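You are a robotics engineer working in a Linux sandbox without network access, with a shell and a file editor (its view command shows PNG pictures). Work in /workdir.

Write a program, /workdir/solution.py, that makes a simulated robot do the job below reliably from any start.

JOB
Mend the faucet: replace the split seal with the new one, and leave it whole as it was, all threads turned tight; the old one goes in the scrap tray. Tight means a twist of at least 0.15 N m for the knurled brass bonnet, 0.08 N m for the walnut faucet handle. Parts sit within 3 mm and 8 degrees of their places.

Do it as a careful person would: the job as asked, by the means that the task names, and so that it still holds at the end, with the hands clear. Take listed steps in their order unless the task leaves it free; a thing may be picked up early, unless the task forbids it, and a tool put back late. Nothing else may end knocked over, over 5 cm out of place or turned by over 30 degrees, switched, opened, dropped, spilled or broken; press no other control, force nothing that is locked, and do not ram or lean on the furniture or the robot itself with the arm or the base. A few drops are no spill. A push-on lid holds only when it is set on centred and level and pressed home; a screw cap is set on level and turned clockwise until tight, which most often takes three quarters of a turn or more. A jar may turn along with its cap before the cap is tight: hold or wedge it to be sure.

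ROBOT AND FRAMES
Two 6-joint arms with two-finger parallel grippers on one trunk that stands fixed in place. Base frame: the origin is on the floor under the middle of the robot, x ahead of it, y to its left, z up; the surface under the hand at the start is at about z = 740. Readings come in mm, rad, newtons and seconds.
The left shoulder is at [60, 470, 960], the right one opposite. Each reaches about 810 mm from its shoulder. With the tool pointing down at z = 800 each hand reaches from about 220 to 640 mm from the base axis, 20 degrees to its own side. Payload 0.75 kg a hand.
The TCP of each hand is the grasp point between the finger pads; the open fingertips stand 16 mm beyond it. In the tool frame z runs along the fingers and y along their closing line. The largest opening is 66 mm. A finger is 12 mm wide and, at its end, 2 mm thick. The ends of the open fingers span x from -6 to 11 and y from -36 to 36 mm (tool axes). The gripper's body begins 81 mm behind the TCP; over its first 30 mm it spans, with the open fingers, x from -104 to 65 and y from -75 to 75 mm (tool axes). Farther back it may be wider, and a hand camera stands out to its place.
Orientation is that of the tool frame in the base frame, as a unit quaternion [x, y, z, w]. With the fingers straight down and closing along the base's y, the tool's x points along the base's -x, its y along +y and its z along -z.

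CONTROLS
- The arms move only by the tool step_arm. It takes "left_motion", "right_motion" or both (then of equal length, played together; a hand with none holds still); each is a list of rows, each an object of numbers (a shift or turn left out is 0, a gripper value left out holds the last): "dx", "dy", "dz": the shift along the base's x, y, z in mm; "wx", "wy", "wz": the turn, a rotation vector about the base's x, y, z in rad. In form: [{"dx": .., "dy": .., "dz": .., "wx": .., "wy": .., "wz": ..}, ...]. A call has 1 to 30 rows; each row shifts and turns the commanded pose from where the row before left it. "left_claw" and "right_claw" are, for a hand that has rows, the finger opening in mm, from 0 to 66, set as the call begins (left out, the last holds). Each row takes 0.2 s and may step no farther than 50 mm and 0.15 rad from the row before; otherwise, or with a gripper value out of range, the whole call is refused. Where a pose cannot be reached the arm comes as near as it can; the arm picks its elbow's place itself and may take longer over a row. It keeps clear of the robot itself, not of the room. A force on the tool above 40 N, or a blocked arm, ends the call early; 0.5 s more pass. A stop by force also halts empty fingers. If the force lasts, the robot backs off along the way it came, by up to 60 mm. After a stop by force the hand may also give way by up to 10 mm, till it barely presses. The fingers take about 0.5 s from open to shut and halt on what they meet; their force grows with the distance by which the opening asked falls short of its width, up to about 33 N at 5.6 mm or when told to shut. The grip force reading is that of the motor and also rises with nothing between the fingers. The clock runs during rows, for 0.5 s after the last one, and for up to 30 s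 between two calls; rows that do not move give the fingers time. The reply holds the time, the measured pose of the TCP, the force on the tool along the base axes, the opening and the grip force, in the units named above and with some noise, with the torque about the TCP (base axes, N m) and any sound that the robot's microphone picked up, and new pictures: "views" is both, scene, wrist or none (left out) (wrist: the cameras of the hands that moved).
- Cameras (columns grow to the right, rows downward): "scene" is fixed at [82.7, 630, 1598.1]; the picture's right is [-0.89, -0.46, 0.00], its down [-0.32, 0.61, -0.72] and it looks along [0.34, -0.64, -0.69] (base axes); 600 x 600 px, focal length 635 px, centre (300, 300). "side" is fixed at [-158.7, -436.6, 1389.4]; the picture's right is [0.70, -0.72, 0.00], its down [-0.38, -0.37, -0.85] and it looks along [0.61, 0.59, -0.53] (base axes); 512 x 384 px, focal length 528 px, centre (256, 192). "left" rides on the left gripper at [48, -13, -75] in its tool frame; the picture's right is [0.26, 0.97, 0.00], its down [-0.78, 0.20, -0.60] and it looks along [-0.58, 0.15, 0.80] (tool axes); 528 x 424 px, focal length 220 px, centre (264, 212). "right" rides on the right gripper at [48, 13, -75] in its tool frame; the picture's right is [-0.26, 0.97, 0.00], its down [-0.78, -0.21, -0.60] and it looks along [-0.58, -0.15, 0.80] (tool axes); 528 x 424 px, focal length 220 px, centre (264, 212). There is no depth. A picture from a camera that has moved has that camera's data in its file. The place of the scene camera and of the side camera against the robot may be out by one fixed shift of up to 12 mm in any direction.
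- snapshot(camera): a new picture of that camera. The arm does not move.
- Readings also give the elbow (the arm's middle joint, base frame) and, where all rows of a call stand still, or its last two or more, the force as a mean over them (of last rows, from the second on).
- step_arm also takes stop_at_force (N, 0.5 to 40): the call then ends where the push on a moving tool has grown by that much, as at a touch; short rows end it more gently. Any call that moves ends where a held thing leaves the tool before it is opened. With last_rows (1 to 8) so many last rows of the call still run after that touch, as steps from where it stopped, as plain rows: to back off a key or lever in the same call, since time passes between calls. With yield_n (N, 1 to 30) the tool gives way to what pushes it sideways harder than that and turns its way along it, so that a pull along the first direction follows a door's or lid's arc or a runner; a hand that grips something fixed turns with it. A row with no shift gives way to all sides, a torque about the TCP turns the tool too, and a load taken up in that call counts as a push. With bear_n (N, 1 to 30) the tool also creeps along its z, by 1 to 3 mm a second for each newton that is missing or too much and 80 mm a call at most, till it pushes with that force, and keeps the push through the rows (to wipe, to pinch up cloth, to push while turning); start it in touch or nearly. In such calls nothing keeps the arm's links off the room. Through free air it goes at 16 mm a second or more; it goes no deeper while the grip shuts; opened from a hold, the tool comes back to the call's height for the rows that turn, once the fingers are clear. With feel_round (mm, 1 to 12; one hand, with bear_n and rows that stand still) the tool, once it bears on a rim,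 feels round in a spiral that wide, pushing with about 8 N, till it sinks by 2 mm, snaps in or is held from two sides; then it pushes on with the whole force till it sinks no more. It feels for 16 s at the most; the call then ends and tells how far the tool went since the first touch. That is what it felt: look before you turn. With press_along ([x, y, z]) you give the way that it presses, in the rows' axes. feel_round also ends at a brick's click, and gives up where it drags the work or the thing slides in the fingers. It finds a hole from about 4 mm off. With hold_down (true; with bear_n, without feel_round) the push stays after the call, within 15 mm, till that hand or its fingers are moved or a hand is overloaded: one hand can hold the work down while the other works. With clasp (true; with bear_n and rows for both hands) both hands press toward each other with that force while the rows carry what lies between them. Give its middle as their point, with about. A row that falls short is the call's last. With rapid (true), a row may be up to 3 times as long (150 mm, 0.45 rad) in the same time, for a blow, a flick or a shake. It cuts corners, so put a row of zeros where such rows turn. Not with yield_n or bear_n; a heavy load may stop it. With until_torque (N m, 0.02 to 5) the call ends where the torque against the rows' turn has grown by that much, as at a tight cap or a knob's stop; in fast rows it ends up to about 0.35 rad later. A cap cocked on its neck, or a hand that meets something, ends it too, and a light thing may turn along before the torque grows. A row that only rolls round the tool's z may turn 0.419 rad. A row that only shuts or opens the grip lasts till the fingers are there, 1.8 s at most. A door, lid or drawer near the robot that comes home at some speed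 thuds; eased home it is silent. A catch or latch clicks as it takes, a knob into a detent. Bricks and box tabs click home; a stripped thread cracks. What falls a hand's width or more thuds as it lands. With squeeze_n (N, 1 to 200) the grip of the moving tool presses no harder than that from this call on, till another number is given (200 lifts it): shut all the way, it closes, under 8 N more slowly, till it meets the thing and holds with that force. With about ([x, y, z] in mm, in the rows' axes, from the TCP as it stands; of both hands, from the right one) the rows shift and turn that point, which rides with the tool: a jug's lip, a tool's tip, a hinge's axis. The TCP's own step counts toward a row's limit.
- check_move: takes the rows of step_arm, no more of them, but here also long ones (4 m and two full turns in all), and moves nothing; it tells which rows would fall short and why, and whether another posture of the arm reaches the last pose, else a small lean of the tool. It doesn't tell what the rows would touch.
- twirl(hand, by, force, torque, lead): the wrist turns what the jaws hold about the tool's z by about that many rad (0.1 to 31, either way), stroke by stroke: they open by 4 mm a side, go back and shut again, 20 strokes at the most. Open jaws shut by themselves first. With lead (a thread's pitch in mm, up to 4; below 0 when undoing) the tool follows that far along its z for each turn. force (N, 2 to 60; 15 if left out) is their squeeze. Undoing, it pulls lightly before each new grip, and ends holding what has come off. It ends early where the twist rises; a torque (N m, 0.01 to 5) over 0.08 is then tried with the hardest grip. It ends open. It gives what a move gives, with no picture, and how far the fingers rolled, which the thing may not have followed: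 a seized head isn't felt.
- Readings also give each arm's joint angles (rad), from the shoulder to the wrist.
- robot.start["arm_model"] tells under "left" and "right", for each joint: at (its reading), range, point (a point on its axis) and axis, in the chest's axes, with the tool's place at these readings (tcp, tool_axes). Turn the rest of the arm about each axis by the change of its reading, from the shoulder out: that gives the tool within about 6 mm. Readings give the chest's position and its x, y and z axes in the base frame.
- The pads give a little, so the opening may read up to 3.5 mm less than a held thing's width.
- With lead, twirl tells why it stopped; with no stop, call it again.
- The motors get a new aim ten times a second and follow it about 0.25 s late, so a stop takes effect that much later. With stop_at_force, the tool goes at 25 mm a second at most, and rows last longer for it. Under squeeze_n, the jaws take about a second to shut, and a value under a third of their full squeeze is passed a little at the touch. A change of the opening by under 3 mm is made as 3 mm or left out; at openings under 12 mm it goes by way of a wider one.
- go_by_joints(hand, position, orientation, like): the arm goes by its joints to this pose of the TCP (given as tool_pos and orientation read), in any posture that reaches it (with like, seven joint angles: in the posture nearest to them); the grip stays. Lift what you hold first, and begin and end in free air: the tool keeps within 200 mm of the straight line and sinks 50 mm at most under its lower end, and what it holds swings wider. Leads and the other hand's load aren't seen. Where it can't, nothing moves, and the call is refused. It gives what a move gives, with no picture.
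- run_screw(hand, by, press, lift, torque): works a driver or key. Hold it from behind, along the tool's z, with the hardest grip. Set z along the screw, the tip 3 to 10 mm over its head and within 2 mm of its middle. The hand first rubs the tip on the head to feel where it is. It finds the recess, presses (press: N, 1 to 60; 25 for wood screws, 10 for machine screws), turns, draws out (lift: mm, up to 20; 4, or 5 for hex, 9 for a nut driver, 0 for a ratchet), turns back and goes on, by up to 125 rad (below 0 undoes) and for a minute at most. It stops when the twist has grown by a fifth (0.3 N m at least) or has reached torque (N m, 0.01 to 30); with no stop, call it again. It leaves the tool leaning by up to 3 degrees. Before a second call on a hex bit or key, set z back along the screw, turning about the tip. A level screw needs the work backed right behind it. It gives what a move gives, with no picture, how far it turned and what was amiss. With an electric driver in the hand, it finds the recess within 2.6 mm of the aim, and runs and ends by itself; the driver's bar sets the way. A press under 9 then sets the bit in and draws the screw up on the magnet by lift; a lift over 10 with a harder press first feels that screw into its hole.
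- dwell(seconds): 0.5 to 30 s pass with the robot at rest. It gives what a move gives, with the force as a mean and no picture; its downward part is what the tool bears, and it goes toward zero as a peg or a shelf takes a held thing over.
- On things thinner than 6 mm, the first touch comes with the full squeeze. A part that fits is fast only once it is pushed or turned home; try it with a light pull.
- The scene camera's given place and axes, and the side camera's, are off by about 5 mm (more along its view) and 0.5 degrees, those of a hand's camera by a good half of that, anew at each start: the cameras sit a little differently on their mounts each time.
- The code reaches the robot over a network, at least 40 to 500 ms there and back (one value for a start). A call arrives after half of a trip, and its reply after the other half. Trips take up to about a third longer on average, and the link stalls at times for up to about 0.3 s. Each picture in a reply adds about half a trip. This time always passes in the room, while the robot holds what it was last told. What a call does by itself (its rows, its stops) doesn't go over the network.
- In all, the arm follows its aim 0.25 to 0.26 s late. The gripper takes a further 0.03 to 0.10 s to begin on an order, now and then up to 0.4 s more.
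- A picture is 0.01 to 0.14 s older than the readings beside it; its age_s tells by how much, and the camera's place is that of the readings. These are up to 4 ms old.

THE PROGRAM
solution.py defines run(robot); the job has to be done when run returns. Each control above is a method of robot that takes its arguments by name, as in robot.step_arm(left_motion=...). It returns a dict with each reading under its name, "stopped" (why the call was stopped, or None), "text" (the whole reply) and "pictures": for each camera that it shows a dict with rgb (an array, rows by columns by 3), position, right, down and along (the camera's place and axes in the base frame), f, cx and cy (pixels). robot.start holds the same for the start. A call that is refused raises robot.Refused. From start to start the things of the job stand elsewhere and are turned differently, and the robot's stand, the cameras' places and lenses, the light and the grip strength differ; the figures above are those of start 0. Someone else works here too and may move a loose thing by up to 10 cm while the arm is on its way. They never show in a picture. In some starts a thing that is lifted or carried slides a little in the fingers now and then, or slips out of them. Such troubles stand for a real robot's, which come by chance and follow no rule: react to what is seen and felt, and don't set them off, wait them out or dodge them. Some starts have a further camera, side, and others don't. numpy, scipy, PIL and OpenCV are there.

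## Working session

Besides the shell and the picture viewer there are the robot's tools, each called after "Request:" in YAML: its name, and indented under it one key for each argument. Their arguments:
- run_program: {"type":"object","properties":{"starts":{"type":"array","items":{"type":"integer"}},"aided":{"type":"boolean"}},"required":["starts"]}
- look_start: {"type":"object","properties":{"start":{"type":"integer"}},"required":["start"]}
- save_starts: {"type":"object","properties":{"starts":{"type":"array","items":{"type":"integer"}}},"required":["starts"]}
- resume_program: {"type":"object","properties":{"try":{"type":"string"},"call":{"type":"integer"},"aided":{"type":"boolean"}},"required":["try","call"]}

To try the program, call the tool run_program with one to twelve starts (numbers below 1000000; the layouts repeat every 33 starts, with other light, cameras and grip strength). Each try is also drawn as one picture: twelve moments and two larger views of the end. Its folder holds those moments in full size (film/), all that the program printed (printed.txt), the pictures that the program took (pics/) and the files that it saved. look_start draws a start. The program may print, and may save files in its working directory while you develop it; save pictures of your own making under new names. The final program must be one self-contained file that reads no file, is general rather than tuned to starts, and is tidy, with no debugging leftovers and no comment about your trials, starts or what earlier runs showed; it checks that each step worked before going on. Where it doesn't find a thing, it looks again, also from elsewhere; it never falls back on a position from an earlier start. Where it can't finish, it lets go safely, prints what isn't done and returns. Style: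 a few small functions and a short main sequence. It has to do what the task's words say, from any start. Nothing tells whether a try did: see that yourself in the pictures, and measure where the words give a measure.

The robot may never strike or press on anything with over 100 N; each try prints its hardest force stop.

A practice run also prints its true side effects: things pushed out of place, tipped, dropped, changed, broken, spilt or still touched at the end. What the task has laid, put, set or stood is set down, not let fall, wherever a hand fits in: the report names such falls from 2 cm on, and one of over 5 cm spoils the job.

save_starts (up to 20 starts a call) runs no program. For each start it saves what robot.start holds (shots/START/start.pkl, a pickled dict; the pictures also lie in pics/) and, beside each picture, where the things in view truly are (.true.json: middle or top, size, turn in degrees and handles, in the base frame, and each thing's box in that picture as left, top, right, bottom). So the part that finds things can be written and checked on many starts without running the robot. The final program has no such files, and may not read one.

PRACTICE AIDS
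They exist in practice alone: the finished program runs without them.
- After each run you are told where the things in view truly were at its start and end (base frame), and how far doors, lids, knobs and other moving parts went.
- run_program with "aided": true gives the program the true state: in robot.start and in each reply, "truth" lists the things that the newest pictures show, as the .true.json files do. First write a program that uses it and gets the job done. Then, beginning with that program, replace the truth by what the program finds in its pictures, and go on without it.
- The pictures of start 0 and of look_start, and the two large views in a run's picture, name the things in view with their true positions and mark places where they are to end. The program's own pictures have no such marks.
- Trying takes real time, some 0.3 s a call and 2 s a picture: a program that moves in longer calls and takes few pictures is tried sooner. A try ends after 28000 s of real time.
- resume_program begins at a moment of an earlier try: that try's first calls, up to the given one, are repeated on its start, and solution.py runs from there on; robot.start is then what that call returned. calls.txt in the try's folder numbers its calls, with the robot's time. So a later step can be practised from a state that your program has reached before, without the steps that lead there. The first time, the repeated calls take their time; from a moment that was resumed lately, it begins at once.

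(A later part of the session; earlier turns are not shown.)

View /workdir/v/a.png

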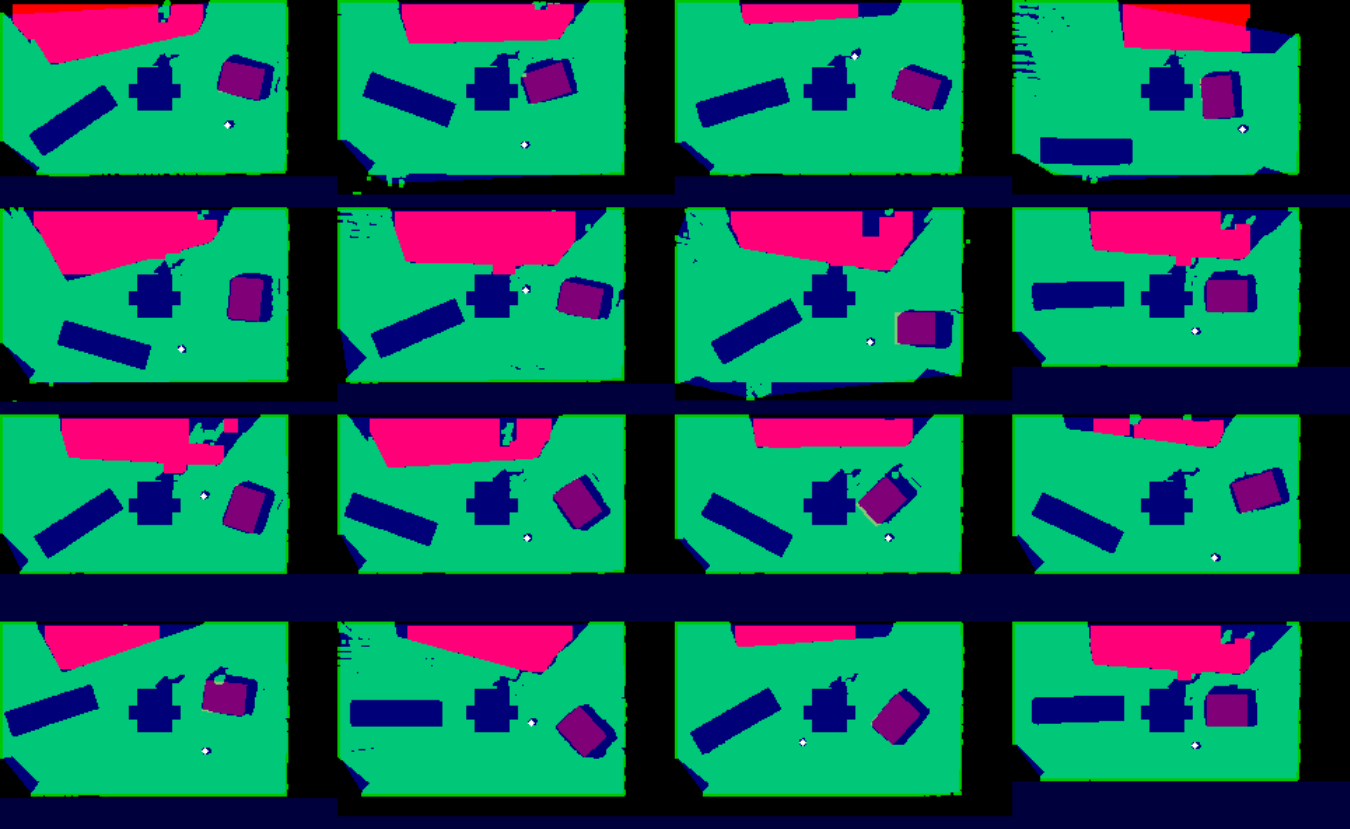

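```bash
cd /workdir && ls && cat build.sh && wc -l src/*
```

```text
build.sh
dev
old
pics
runs
shots
solution.py
src
start0
v
#!/bin/bash
# ./build.sh [extra.py] : dev build ; ./build.sh final : clean build
cd /workdir
if [ "$1" = final ]; then cat src/*.py | grep -v '#D$' > solution.py; else cat src/*.py $1 dev/debug.py > solution.py; fi
python3 -c "import ast;ast.parse(open('solution.py').read())"; wc -l solution.py
  108 src/10_geometry.py
   62 src/15_parts.py
   76 src/20_edges.py
   91 src/25_seeing.py
  193 src/30_arm.py
  182 src/40_faucet.py
  246 src/50_table.py
  396 src/60_handling.py
  127 src/70_main.py
 1481 total
```

```bash
cd /workdir && cat src/10_geometry* src/15_parts* src/20_edges*
```

```text
"""Mend the faucet: take off handle, bonnet and friction ring, change the seal, build it up again.

Lengths are in mm and angles in rad. Places are given in the faucet's frame: the origin lies on the
table under the stem, x points from the spout to the upright, z is up. A pose of a hand is
(x, y, z, yaw, tilt): yaw counts from the direction away from the shoulder, and tilt swings the
fingertips forward about their closing line, which so stays level.
"""
import copy
import functools

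import cv2
import numpy as np
from scipy import ndimage
from scipy.optimize import least_squares
from scipy.spatial import cKDTree
from scipy.spatial.transform import Rotation

norm = np.linalg.norm
DOWN = np.diag([-1.0, 1.0, -1.0])
TIP = 16.0  # the fingertips stand this far beyond the TCP


class Trouble(Exception):
    """A step did not work."""


# ---------------------------------------------------------------- geometry

def turn(vector):
    return cv2.Rodrigues(np.array(vector, float))[0]


def frame(rotation, origin):
    T = np.eye(4)
    T[:3, :3], T[:3, 3] = rotation, origin
    return T


def shifted(six):
    return frame(turn(six[3:6]), six[:3])


def inverse(T):
    return frame(T[:3, :3].T, -T[:3, :3].T @ T[:3, 3])


def carry(T, points):
    return np.asarray(points, float) @ T[:3, :3].T + T[:3, 3]


def difference(A, B):
    """Shift and rotation vector that lead from frame A to frame B."""
    return np.r_[B[:3, 3] - A[:3, 3], Rotation.from_matrix(B[:3, :3] @ A[:3, :3].T).as_rotvec()]


def squared_up(axes):
    u, _, v = np.linalg.svd(np.transpose(axes))
    return u @ v


def unit(vectors):
    return vectors / (norm(vectors, axis=-1, keepdims=True) + 1e-9)


def circle(count):
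    angles = (np.arange(count) + 0.5) * 2 * np.pi / count
    return np.stack([np.cos(angles), np.sin(angles), 0 * angles], 1)


def grid(*axes):
    return np.stack(np.meshgrid(*axes, indexing="ij"), -1).astype(float)


class Chain:
    """Kinematics of one arm, as its readings tell them."""

    def __init__(self, start, hand):
        model = start["arm_model"][hand]
        used = [i for i, axis in enumerate(model["axis"]) if norm(axis) > 0.5]
        chest = np.array(start["chest position"], float)
        self.at = np.array(model["at"])[used]
        self.limits = np.array(model["range"])[used]
        self.points = np.array(model["point"])[used] + chest
        self.axes = unit(np.array(model["axis"])[used])
        self.home = frame(squared_up(model["tool_axes"]), model["tcp"] + chest)

    def forward(self, q, jacobian=False):
        R, t, axes, points = np.eye(3), np.zeros(3), [], []
        for axis, point, angle in zip(self.axes, self.points, q - self.at):
            axes.append(R @ axis)
            points.append(R @ point + t)
            R = R @ turn(axis * angle)
            t = points[-1] - R @ point
        T = frame(R, t) @ self.home
        if jacobian:
            return T, np.c_[np.cross(axes, T[:3, 3] - points), axes].T
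        return T

    def solve(self, T, q):
        """The joint angles near q that give the frame T; None where it is out of reach."""
        for _ in range(25):
            here, J = self.forward(q, True)
            step = np.linalg.lstsq(J, difference(here, T), rcond=None)[0]
            q = q + step * min(1.0, 0.4 / (np.abs(step).max() + 1e-12))
            if np.abs(step).max() < 1e-4:
                return q
        return None


# ---------------------------------------------------------------- the parts

class Part:
    """A round part: its outline as (radius, height), its colour against the table, its height on the faucet,
    the height at which it meets the stem, where and how hard the fingers take it, the twist that makes it
    tight, how its axis slopes when it lies, and from how much of a lean it comes to stand by itself."""

    def __init__(self, name, profile, colour, seat, entry, level, force=200, torque=0.0, sides=24, slope=0.0, lean=0.55):
        self.name, self.colour, self.sides, self.slope, self.lean = name, colour, sides, slope, lean
        self.radius, self.height = np.max(profile, 0)
        self.profile = [(0, profile[0][1])] + profile + [(0, self.height)]
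        self.seat, self.entry, self.level, self.force, self.torque = seat, entry, level, force, torque
        self.pinch = np.array((0.5, 0, 4) if torque else (3.5, 0, 13))
        self.opening = 2 * self.radius + 18

    def point(self, tilt, lean=0.0, lower=0):
        """The middle of the part's foot in the tool's frame, when it is taken with this tilt and leans so far."""
        foot = turn([0, -lean, 0])[:, 2] * (self.level - lower) + [0, 0, 4 * abs(np.sin(tilt))]
        return self.pinch + turn([0, tilt, 0]) @ foot

    def middle(self, T):
        return carry(T, [0, 0, self.height / 2])

    def depth(self, lean):
        """How far the leaning part reaches below the middle of its foot."""
        return max(radius * abs(np.sin(lean)) - z * np.cos(lean) for radius, z in self.profile + [(self.profile[1][0], 0)])

    def rests(self, place):
        """The frames in which the part may come to rest on a place: standing, lying any way round, or on its head."""
        turns = [(0, 0)] + [(k * np.pi / 4, np.pi / 2 - self.slope) for k in range(8)] + [(0, np.pi)] * bool(self.torque)
        return [frame(turn([0, 0, yaw]), place) @ shifted([-np.sin(lean) * self.height / 2, 0, self.depth(lean), 0, lean, 0])
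                for yaw, lean in turns]

    def spread(self, aside, up, lean=0.0):
        """How far a fit may shift and turn the part."""
        return np.array([aside, aside, up, lean, lean, 0.3 * (self.sides < 24)])

    def fills(self, width):
        return 2 * self.radius - 8 < width < 2 * self.radius + 3


def washer(height):
    return [(5.4, 0), (9.7, 0), (9.7, height), (5.4, height)]


# Colours are (middle, spread) of lightness, red over green and green over blue, less those of the table.
WALNUT = (-0.9, 0.1, 0.0), (0.42, 0.1, 0.17)
BRASS = (-0.3, 0.08, 0.5), (0.7, 0.2, 0.25)
WHITE = (0.0, -0.22, -0.3), (0.55, 0.11, 0.15)
BLACK = (-1.2, -0.15, -0.24), (0.5, 0.15, 0.2)
RED = (-0.6, 0.55, -0.12), (0.7, 0.25, 0.25)
BLUE = (-0.5, -0.6, -0.7), (0.6, 0.25, 0.3)

STEM_TOP, PITCH, THREAD = 142.0, 1.6, 4.8
HANDLE = Part("handle", [(11.8, 16), (15.8, 50), (15.5, 78.3), (11.3, 84)], WALNUT, 126, STEM_TOP, 70,
              torque=0.08, sides=8, slope=0.09, lean=0.1)
BONNET = Part("bonnet", [(11, 0), (15.6, 0), (15.6, 23), (12.8, 31), (5.4, 31)], BRASS, 90, 119, 19, torque=0.15)
RING = Part("friction ring", washer(8), WHITE, 109, STEM_TOP, 5.8, 20)
OLD_SEAL = Part("split seal", washer(9), BLACK, 100, STEM_TOP, 5.3, 8)
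NEW_SEAL = Part("new seal", washer(9), RED, 100, STEM_TOP, 4.7, 8)


# ---------------------------------------------------------------- pictures and edges

class View:
    """A picture of a hand's camera, with the joint angles at which it was taken."""

    def __init__(self, picture, q, width):
        self.rgb = picture["rgb"]
        self.focal, self.centre = picture["f"], np.array([picture["cx"], picture["cy"]]) - 0.5
        self.q, self.width, self.pose, self.marks = q, width, np.eye(4), None

    def project(self, points, pose=None):
        pose = self.pose if pose is None else pose
        seen = (points - pose[:3, 3]) @ pose[:3, :3]
        return self.centre + self.focal * seen[..., :2] / np.maximum(seen[..., 2:], 1.0)


def sample(image, pixels, outside=np.nan):
    flat = pixels.reshape(-1, pixels.shape[-2], 2).astype(np.float32)
    values = cv2.remap(np.float32(image), flat[..., 0], flat[..., 1], cv2.INTER_LINEAR, borderValue=[outside] * 4)
    return values.reshape(pixels.shape[:-1] + image.shape[2:])


def line(a, b, bright, count):
    """Edge samples from a to b: rows of (point, direction, way to the bright side)."""
    a, b = np.array(a, float), np.array(b, float)
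    share = 0.05 + 0.9 * (np.arange(count)[:, None] + 0.5) / count
    return np.stack(np.broadcast_arrays(a + share * (b - a), unit(b - a), np.array(bright, float)), 1)


def rim(centre, radius, count, outward=1):
    """Edge samples round a level circle."""
    c = circle(count)
    return np.stack([centre + radius * c, c[:, [1, 0, 2]] * [-1, 1, 0], outward * c], 1)


def find_edges(view, image, edges, reach, pose=None):
    """Search across each edge for the step in brightness. Gives its pixel, normal and height."""
    at = view.project(edges[:, 0], pose)
    along = unit(view.project(edges[:, 0] + 0.1 * edges[:, 1], pose) - at)
    normal = along[:, ::-1] * [1, -1]
    normal *= np.sign(((view.project(edges[:, 0] + 0.1 * edges[:, 2], pose) - at) * normal).sum(1))[:, None]
    steps = np.arange(-reach - 1.5, reach + 1.6, 0.25)
    across = at[:, None] + normal[:, None] * steps[:, None]
    profile = np.mean([sample(image, across + side * along[:, None]) for side in (-0.8, 0, 0.8)], 0)
    rise, steps = profile[:, 6:] - profile[:, :-6], steps[3:-3]
    rise[~np.isfinite(rise).all(1)] = 0
    best = (rise * np.exp(-0.5 * (steps / reach / 1.3) ** 2)).argmax(1)
    height = rise[np.arange(len(best)), best]
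    weight = np.clip(rise - 0.5 * height[:, None], 0, None) * (np.abs(steps - steps[best, None]) < 1.6)
    offset = (weight * steps).sum(1) / (weight.sum(1) + 1e-6)
    return at + normal * offset[:, None], normal, height


def mark(view, image, edges, reach, least, pose=None):
    """The edges that show in the picture, as (model points, pixels, normals)."""
    pixels, normals, heights = find_edges(view, image, edges, reach, pose)
    shown = heights > least
    return edges[shown, 0], pixels[shown], normals[shown]


def misfit(view, marks, pose):
    points, pixels, normals = marks
    return ((view.project(points, pose) - pixels) * normals).sum(1)


def robust_fit(residuals, spread, start=None, scale=0.3):
    """Least squares that shrugs off stray edges, with each unknown held near 0 by its spread."""
    spread = np.array(spread, float)

    def terms(x):
        r = residuals(x * spread)
        return np.r_[np.sign(r) * scale * np.sqrt(np.log1p((r / scale) ** 2)), x]
    first = np.zeros(len(spread)) if start is None else start / spread
    return least_squares(terms, first, max_nfev=30, xtol=1e-4, ftol=1e-5).x * spread
```

```bash
cd /workdir && cat src/25_seeing* src/30_arm*
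```

```text
# ---------------------------------------------------------------- seeing the parts

WOOD = (5.1, 0.25, 0.4)


@functools.lru_cache(10)
def tones(view):
    """The picture as (lightness, red over green, green over blue), each measured against the table's wood."""
    logs = np.log(cv2.GaussianBlur(np.float32(view.rgb), (0, 0), 0.7) + 12)
    image = logs @ np.float32([[1 / 3, 1, 0], [1 / 3, -1, 1], [1 / 3, 0, -1]])
    seen = image[::4, ::4].reshape(-1, 3)
    seen = seen[(np.abs(seen - WOOD) < (0.7, 0.2, 0.22)).all(1)]
    return image - np.float32(np.median(seen, 0) if len(seen) > 200 else WOOD)


def is_wood(t):
    return (np.abs(t[..., 0]) < 0.45) & (np.abs(t[..., 1] - 0.02) < 0.08) & (np.abs(t[..., 2]) < 0.12)


@functools.lru_cache(10)
def slopes(view):
    return [cv2.Sobel(tones(view) * np.float32([1, 1.5, 1.5]), -1, *order, scale=1 / 8) for order in ((1, 0), (0, 1))]


@functools.lru_cache(10)
def likeness(view, colour):
    middle, spread = np.float32(colour)
    return np.exp(-0.5 * (((tones(view) - middle) / spread) ** 2).sum(-1) ** 2 / 2)


def outline(part, T, view):
    """What shows of a part at T: its edges and its faces as (points, ways) in its own frame, and the faces' areas."""
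    a = np.array([circle(part.sides) * radius + [0, 0, z] for radius, z in part.profile])
    b = np.roll(a, -1, 1)
    normals = np.cross(b[1:] - a[:-1], a[1:] - b[:-1])
    areas = (unit(carry(inverse(T), view.pose[:3, 3]) - a[:-1]) * normals).sum(-1)
    facing, sharp = areas > 0, (unit(normals[1:]) * unit(normals[:-1])).sum(-1) < 0.97
    creases, flanks = (facing[1:] != facing[:-1]) | facing[1:] & sharp, facing != np.roll(facing, 1, 1)
    ends = zip(np.r_[a[1:-1][creases], a[:-1][flanks]], np.r_[b[1:-1][creases], a[1:][flanks]])
    edges = np.concatenate([line(p, q, p, int(norm(q - p) / 3) + 1) for p, q in ends])
    facing[[0, -1]] = False
    return (edges[:, 0], edges[:, 1]), ((a[1:] + a[:-1] + b[1:] + b[:-1])[facing] / 4, unit(b - a)[1:][facing]), areas[facing]


def placed(points, turns, feet):
    return points @ turns.transpose(0, 2, 1) + feet[:, None]


def steps(view, points, ways, turns, feet):
    """How clearly, from 0 to 1, the picture has a step across these ways at these points, in each of many frames."""
    at, ahead = [view.project(placed(p, turns, feet)) for p in (points, points + ways)]
    along, (right, down) = unit(ahead - at), slopes(view)
    step = norm(sample(right, at, 0) * along[..., 1:] - sample(down, at, 0) * along[..., :1], axis=-1)
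    return step / (step + 0.07)


def plainness(view, part, T):
    """How free of steps the faces of a part at T are. A knurl that runs the wrong way spoils it."""
    _, faces, areas = outline(part, T, view)
    return 1 - steps(view, *faces, T[None, :3, :3], T[None, :3, 3])[0] @ areas / areas.sum()


def fit_part(views, part, guess, spread, rounds=8):
    """Shift and turn a part about its gripped middle till its edges and colour match the pictures.

    The spread says how far it may be from the guess, along and about the guess's axes.
    Gives a score from 0 to 1 and the part's frame.
    """
    pivot, spread, random = np.array([0, 0, part.level]), np.array(spread, float), np.random.default_rng(0)
    best, T = np.zeros(6), guess
    for size in 1.2 * 0.6 ** np.arange(rounds):
        trials = np.r_[[best], best + size * random.standard_normal((int(300 + 1500 * size), 6))]
        turns = guess[:3, :3] @ Rotation.from_euler("XYZ", (trials * spread)[:, 3:]).as_matrix()
        feet, scores = carry(guess, pivot + (trials * spread)[:, :3]) - turns @ pivot, 0
        for view in views:
            edges, faces, _ = outline(part, T, view)
            colour = sample(likeness(view, part.colour), view.project(placed(faces[0], turns, feet)), 0)
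            scores += steps(view, *edges, turns, feet).mean(1) * np.sqrt(colour.mean(1)) / len(views)
        i = (scores * (1 - 0.01 * (trials ** 2 * (spread > 0)).sum(1))).argmax()
        best, T = trials[i], frame(turns[i], feet[i])
    return scores[i], T


def fit_resting(views, part, guesses):
    """The best fit of a part that may shift and turn, on what it rests on, from one of several frames."""
    fits = []
    for guess in guesses:
        up = np.abs(guess[2, :3])
        fits.append(fit_part(views, part, guess, np.r_[(1 - up) * (4, 4, 3 + 0.1 * part.height), 0.3 * up]))
    return max(fits, key=lambda fit: fit[0] * (1 + 0.1 * fit[1][2, 2]) * sum(plainness(view, part, fit[1]) for view in views))


# ---------------------------------------------------------------- an arm

# Errors of the readings: base shift and turn, offsets of joints 2 to 6, camera shift and turn, edge bias.
ERROR_SPREAD = np.r_[40, 40, 20, 0.006, 0.006, 0.05, 0.012, 0.012, 0.06, 0.04, 0.07, 4, 4, 5, [0.005] * 3, 0.15]
# How far the command has to lead each joint to move it backward or forward, against weight and friction.
LEAD = np.array([[-1, -31, -14, -2.5, -4, -4], [1, -6, -3, 2.5, 5, 4]]) * 1e-3
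RUN_UP = np.array([-8, -42, -24, 17, 34, -20]) * 1e-3  # the joints begin an exact approach this far from its end
FINGERTIPS = np.array([3.5, 0, TIP])
UP = np.array([0, 0, 1.0, 0, 0])


class Arm:
    """One arm with its camera. It takes a point of its tool to true poses, allowing for reading errors
    and joint friction. That point is the foot of the part that it holds or is about to take."""

    def __init__(self, robot, hand):
        self.robot, self.hand, self.side = robot, hand, 1 if hand == "left" else -1
        self.chain = Chain(robot.start, hand)
        self.base = frame(np.eye(3), [0, 0, -740.0])
        self.errors, self.trim = np.zeros(len(ERROR_SPREAD)), np.zeros(6)
        self.read(robot.start)
        self.mount = inverse(self.chain.forward(self.q)) @ self.stated(robot.start["pictures"][hand])
        self.aim = self.aim_for(self.q, 0.5)
        self.point, self.held, self.upright = FINGERTIPS, None, 0.0
        self.plate_views, self.finger_view = [], None

    @staticmethod
    def stated(picture):
        return frame(squared_up([picture["right"], picture["down"], picture["along"]]), picture["position"])

    def read(self, reply):
        turned = Rotation.from_quat(reply[self.hand + "_orientation"]).as_matrix()
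        guess = np.delete(reply[self.hand + "_joint angles"], 2)
        q = self.chain.solve(frame(turned, reply[self.hand + "_tool_pos"]), guess)
        self.q, self.stopped = guess if q is None else q, reply.get("stopped")
        self.width, self.twist = reply[self.hand + "_width"], -turned[:, 2] @ reply[self.hand + "_wrist_torque"]
        self.push = reply[self.hand + "_ft_force"][2]
        self.reply = reply #D

    def tool(self, q, errors=None):
        """Where the tool truly is at the readings q."""
        e = self.errors if errors is None else errors
        return shifted(e[:6]) @ self.base @ self.chain.forward(q + np.r_[0, e[6:11]])

    def camera_mount(self, errors=None):
        e = self.errors if errors is None else errors
        return frame(self.mount[:3, :3] @ turn(e[14:17]), self.mount[:3, 3] + e[11:14])

    def shoulder(self):
        return carry(shifted(self.errors[:6]) @ self.base, self.chain.points[1])

    def bearing(self, place):
        way = place[:2] - self.shoulder()[:2]
        return np.arctan2(way[1], way[0])

    def pose(self, q=None):
        T = self.tool(self.q if q is None else q)
        place = carry(T, self.point)
        R = turn([0, 0, -self.bearing(place)]) @ T[:3, :3]
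        return np.r_[place, np.arctan2(-R[0, 1], R[1, 1]), np.arctan2(-R[2, 0], -R[2, 2])]

    def frame_of(self, pose, point):
        """The tool's frame that puts the given point of the tool at the pose."""
        R = turn([0, 0, self.bearing(pose) + pose[3]]) @ turn([0, -pose[4], 0]) @ DOWN
        return frame(R, pose[:3] - R @ point)

    def joints(self, pose, point, near=None):
        """The readings that go with a pose; None where the arm would be stretched or at a stop."""
        offsets = np.r_[0, self.errors[6:11]]
        T = inverse(shifted(self.errors[:6]) @ self.base) @ self.frame_of(np.array(pose, float), point)
        if near is None:
            way = T[:2, 3] - self.chain.points[0, :2]
            near = np.array([-self.side * np.arctan2(way[1], way[0]), 0.3, 1.5, 0, 1.2, self.side * pose[3]])
        q = self.chain.solve(T, near + offsets)
        if q is None:
            return None
        q, (low, high) = q - offsets, self.chain.limits.T
        return q if q[2] > 0.5 and q[4] > 0.2 and (q > low + 0.08).all() and (q < high - 0.08).all() else None

    def reaches(self, pose, point=None, bend=0.0):
        q = self.joints(pose, self.point if point is None else point)
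        return q is not None and q[2] > bend

    def aim_for(self, goal, way):
        """Make these joint angles the goal. Gives the command that takes the joints there from the way they come."""
        self.goal, self.way = goal, way
        return goal + LEAD[0] + way * (LEAD[1] - LEAD[0]) + self.trim

    def order(self, control, **arguments):
        """Give an order and read the reply. A stop is trouble, unless it was asked for."""
        try:
            self.read(control(**arguments))
        except self.robot.Refused as refusal:
            raise Trouble("the %s arm refused an order (%s)" % (self.hand, refusal))
        if self.stopped:
            note('STOP', self.stopped, self.pose(), self.width, '|', self.reply['text'][:260].replace('\n', ' ')) #D
            self.aim = self.aim_for(self.q, 0.5)
            if "until_torque" not in arguments:
                raise Trouble("the %s arm was stopped (%s)" % (self.hand, self.stopped))

    def play(self, aims, **options):
        """Command a series of joint angles as rows."""
        frames = [self.chain.forward(aim) for aim in [self.aim] + aims]
        rows = []
        for a, b in zip(frames, frames[1:]):
            step = difference(a, b)
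            count = int(max(norm(step[:3]) / 48, norm(step[3:]) / 0.145)) + 1
            rows += [dict(zip(("dx", "dy", "dz", "wx", "wy", "wz"), (step / count).tolist()))] * count
        self.aim = aims[-1]
        for first in range(0, len(rows), 30):
            self.order(self.robot.step_arm, **{self.hand + "_motion": rows[first:first + 30]}, **options)
            if self.stopped:
                break

    def swing(self, aim):
        """Command joint angles directly, which is more exact than rows are."""
        T = self.chain.forward(aim)
        try:
            self.order(self.robot.go_by_joints, hand=self.hand, position=T[:3, 3].tolist(), like=np.insert(aim, 2, 0).tolist(),
                       orientation=Rotation.from_matrix(T[:3, :3]).as_quat().tolist())
            self.aim = aim
        except Trouble:
            note('SWING REFUSED', _tb.format_exc()[-300:]) #D
            if self.stopped:
                raise
            self.play([aim] * 3)

    def solved(self, pose):
        goal = self.joints(pose, self.point)
        if goal is None:
            raise Trouble("the %s arm does not reach that far" % self.hand)
        return goal

    def jump(self, pose):
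        self.swing(self.aim_for(self.solved(pose), 0.5))

    def move(self, *poses, **options):
        """Go straight from pose to pose. Gives by how much the last one was missed."""
        start, end, aims = self.pose(self.goal), self.solved(poses[-1]), []
        for pose in np.array(poses, float):
            count = int(max(norm((pose - start)[:3]) / 25, norm((pose - start)[3:]) / 0.13)) + 1
            for between in np.linspace(start, pose, count + 1)[1:]:
                goal = self.joints(between, self.point, self.goal)
                if goal is not None:
                    aims.append(self.aim_for(goal, np.clip(self.way + 5 * (goal - self.goal) / (LEAD[1] - LEAD[0]), 0, 1)))
            start = pose
        self.play(aims + [self.aim_for(end, self.way)], **options)
        note('move', self.hand[0], pose, 'miss', pose[:3] - self.pose()[:3], 'way', self.way, 'dq', (end - self.q) * 1e3, 'Fz', self.push, 'tw', self.twist, 'w', self.width) #D
        return pose[:3] - self.pose()[:3]

    def ease(self):
        """Let the arm stand where it is, pushing to no side."""
        self.play([self.aim_for(self.q, 0.5)])

    def approach(self, pose, across, up):
        """Come down to a pose, with every joint from the same side each time, till it is met that closely."""
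        if self.move(pose + 9 * UP)[2] < -9 and self.push > 9:
            raise Trouble("something is in the way of the %s hand" % self.hand)
        goal = self.solved(pose)
        J = self.chain.forward(goal, True)[1]
        for _ in range(8):
            aim = self.aim_for(goal, 1.0 * (RUN_UP < 0))
            self.swing(aim + RUN_UP)
            self.swing(aim)
            _m = pose[:3] - self.pose()[:3] #D
            self.ease()
            miss = pose[:3] - self.pose()[:3]
            wanted = np.r_[0.6 * miss @ self.base[:3, :3], np.zeros(9)]
            step = np.linalg.lstsq(np.r_[J[:3], 80 * J[3:], 40 * np.eye(6)], wanted, rcond=None)[0]
            self.trim = np.clip(self.trim + step, -0.012, 0.012)
            note('approach', _ + 1, pose, 'first', _m, 'miss', miss, 'dq', (goal - self.q) * 1e3, 'trim', self.trim * 1e3, 't', _STATE['time']) #D
            if norm(miss[:2]) < across and abs(miss[2]) < up:
                break

    def claw(self, opening, force=200):
        _p = self.pose() #D
        self.play([self.aim] * (2 if opening else 6), squeeze_n=force, **{self.hand + "_claw": float(opening)})
        note('claw', opening, force, 'w', self.width, self.reply[self.hand + '_grasp_force'], 'moved', (self.pose() - _p)[:3]) #D

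    def work_with(self, T):
        """Take the foot of a part at the frame T as the tool's point, and note the tilt that stands it upright."""
        held = inverse(self.tool(self.q)) @ T
        self.point, self.upright = held[:3, 3] * [1, 0, 1], np.arctan2(*-held[[0, 2], 2])

    def look(self):
        picture = self.robot.snapshot(camera=self.hand)["pictures"][self.hand]
        q = self.chain.solve(self.stated(picture) @ inverse(self.mount), self.q)
        view = View(picture, self.q if q is None else q, self.width)
        view.pose = self.tool(view.q) @ self.camera_mount()
        keep(self, view) #D
        return view
```

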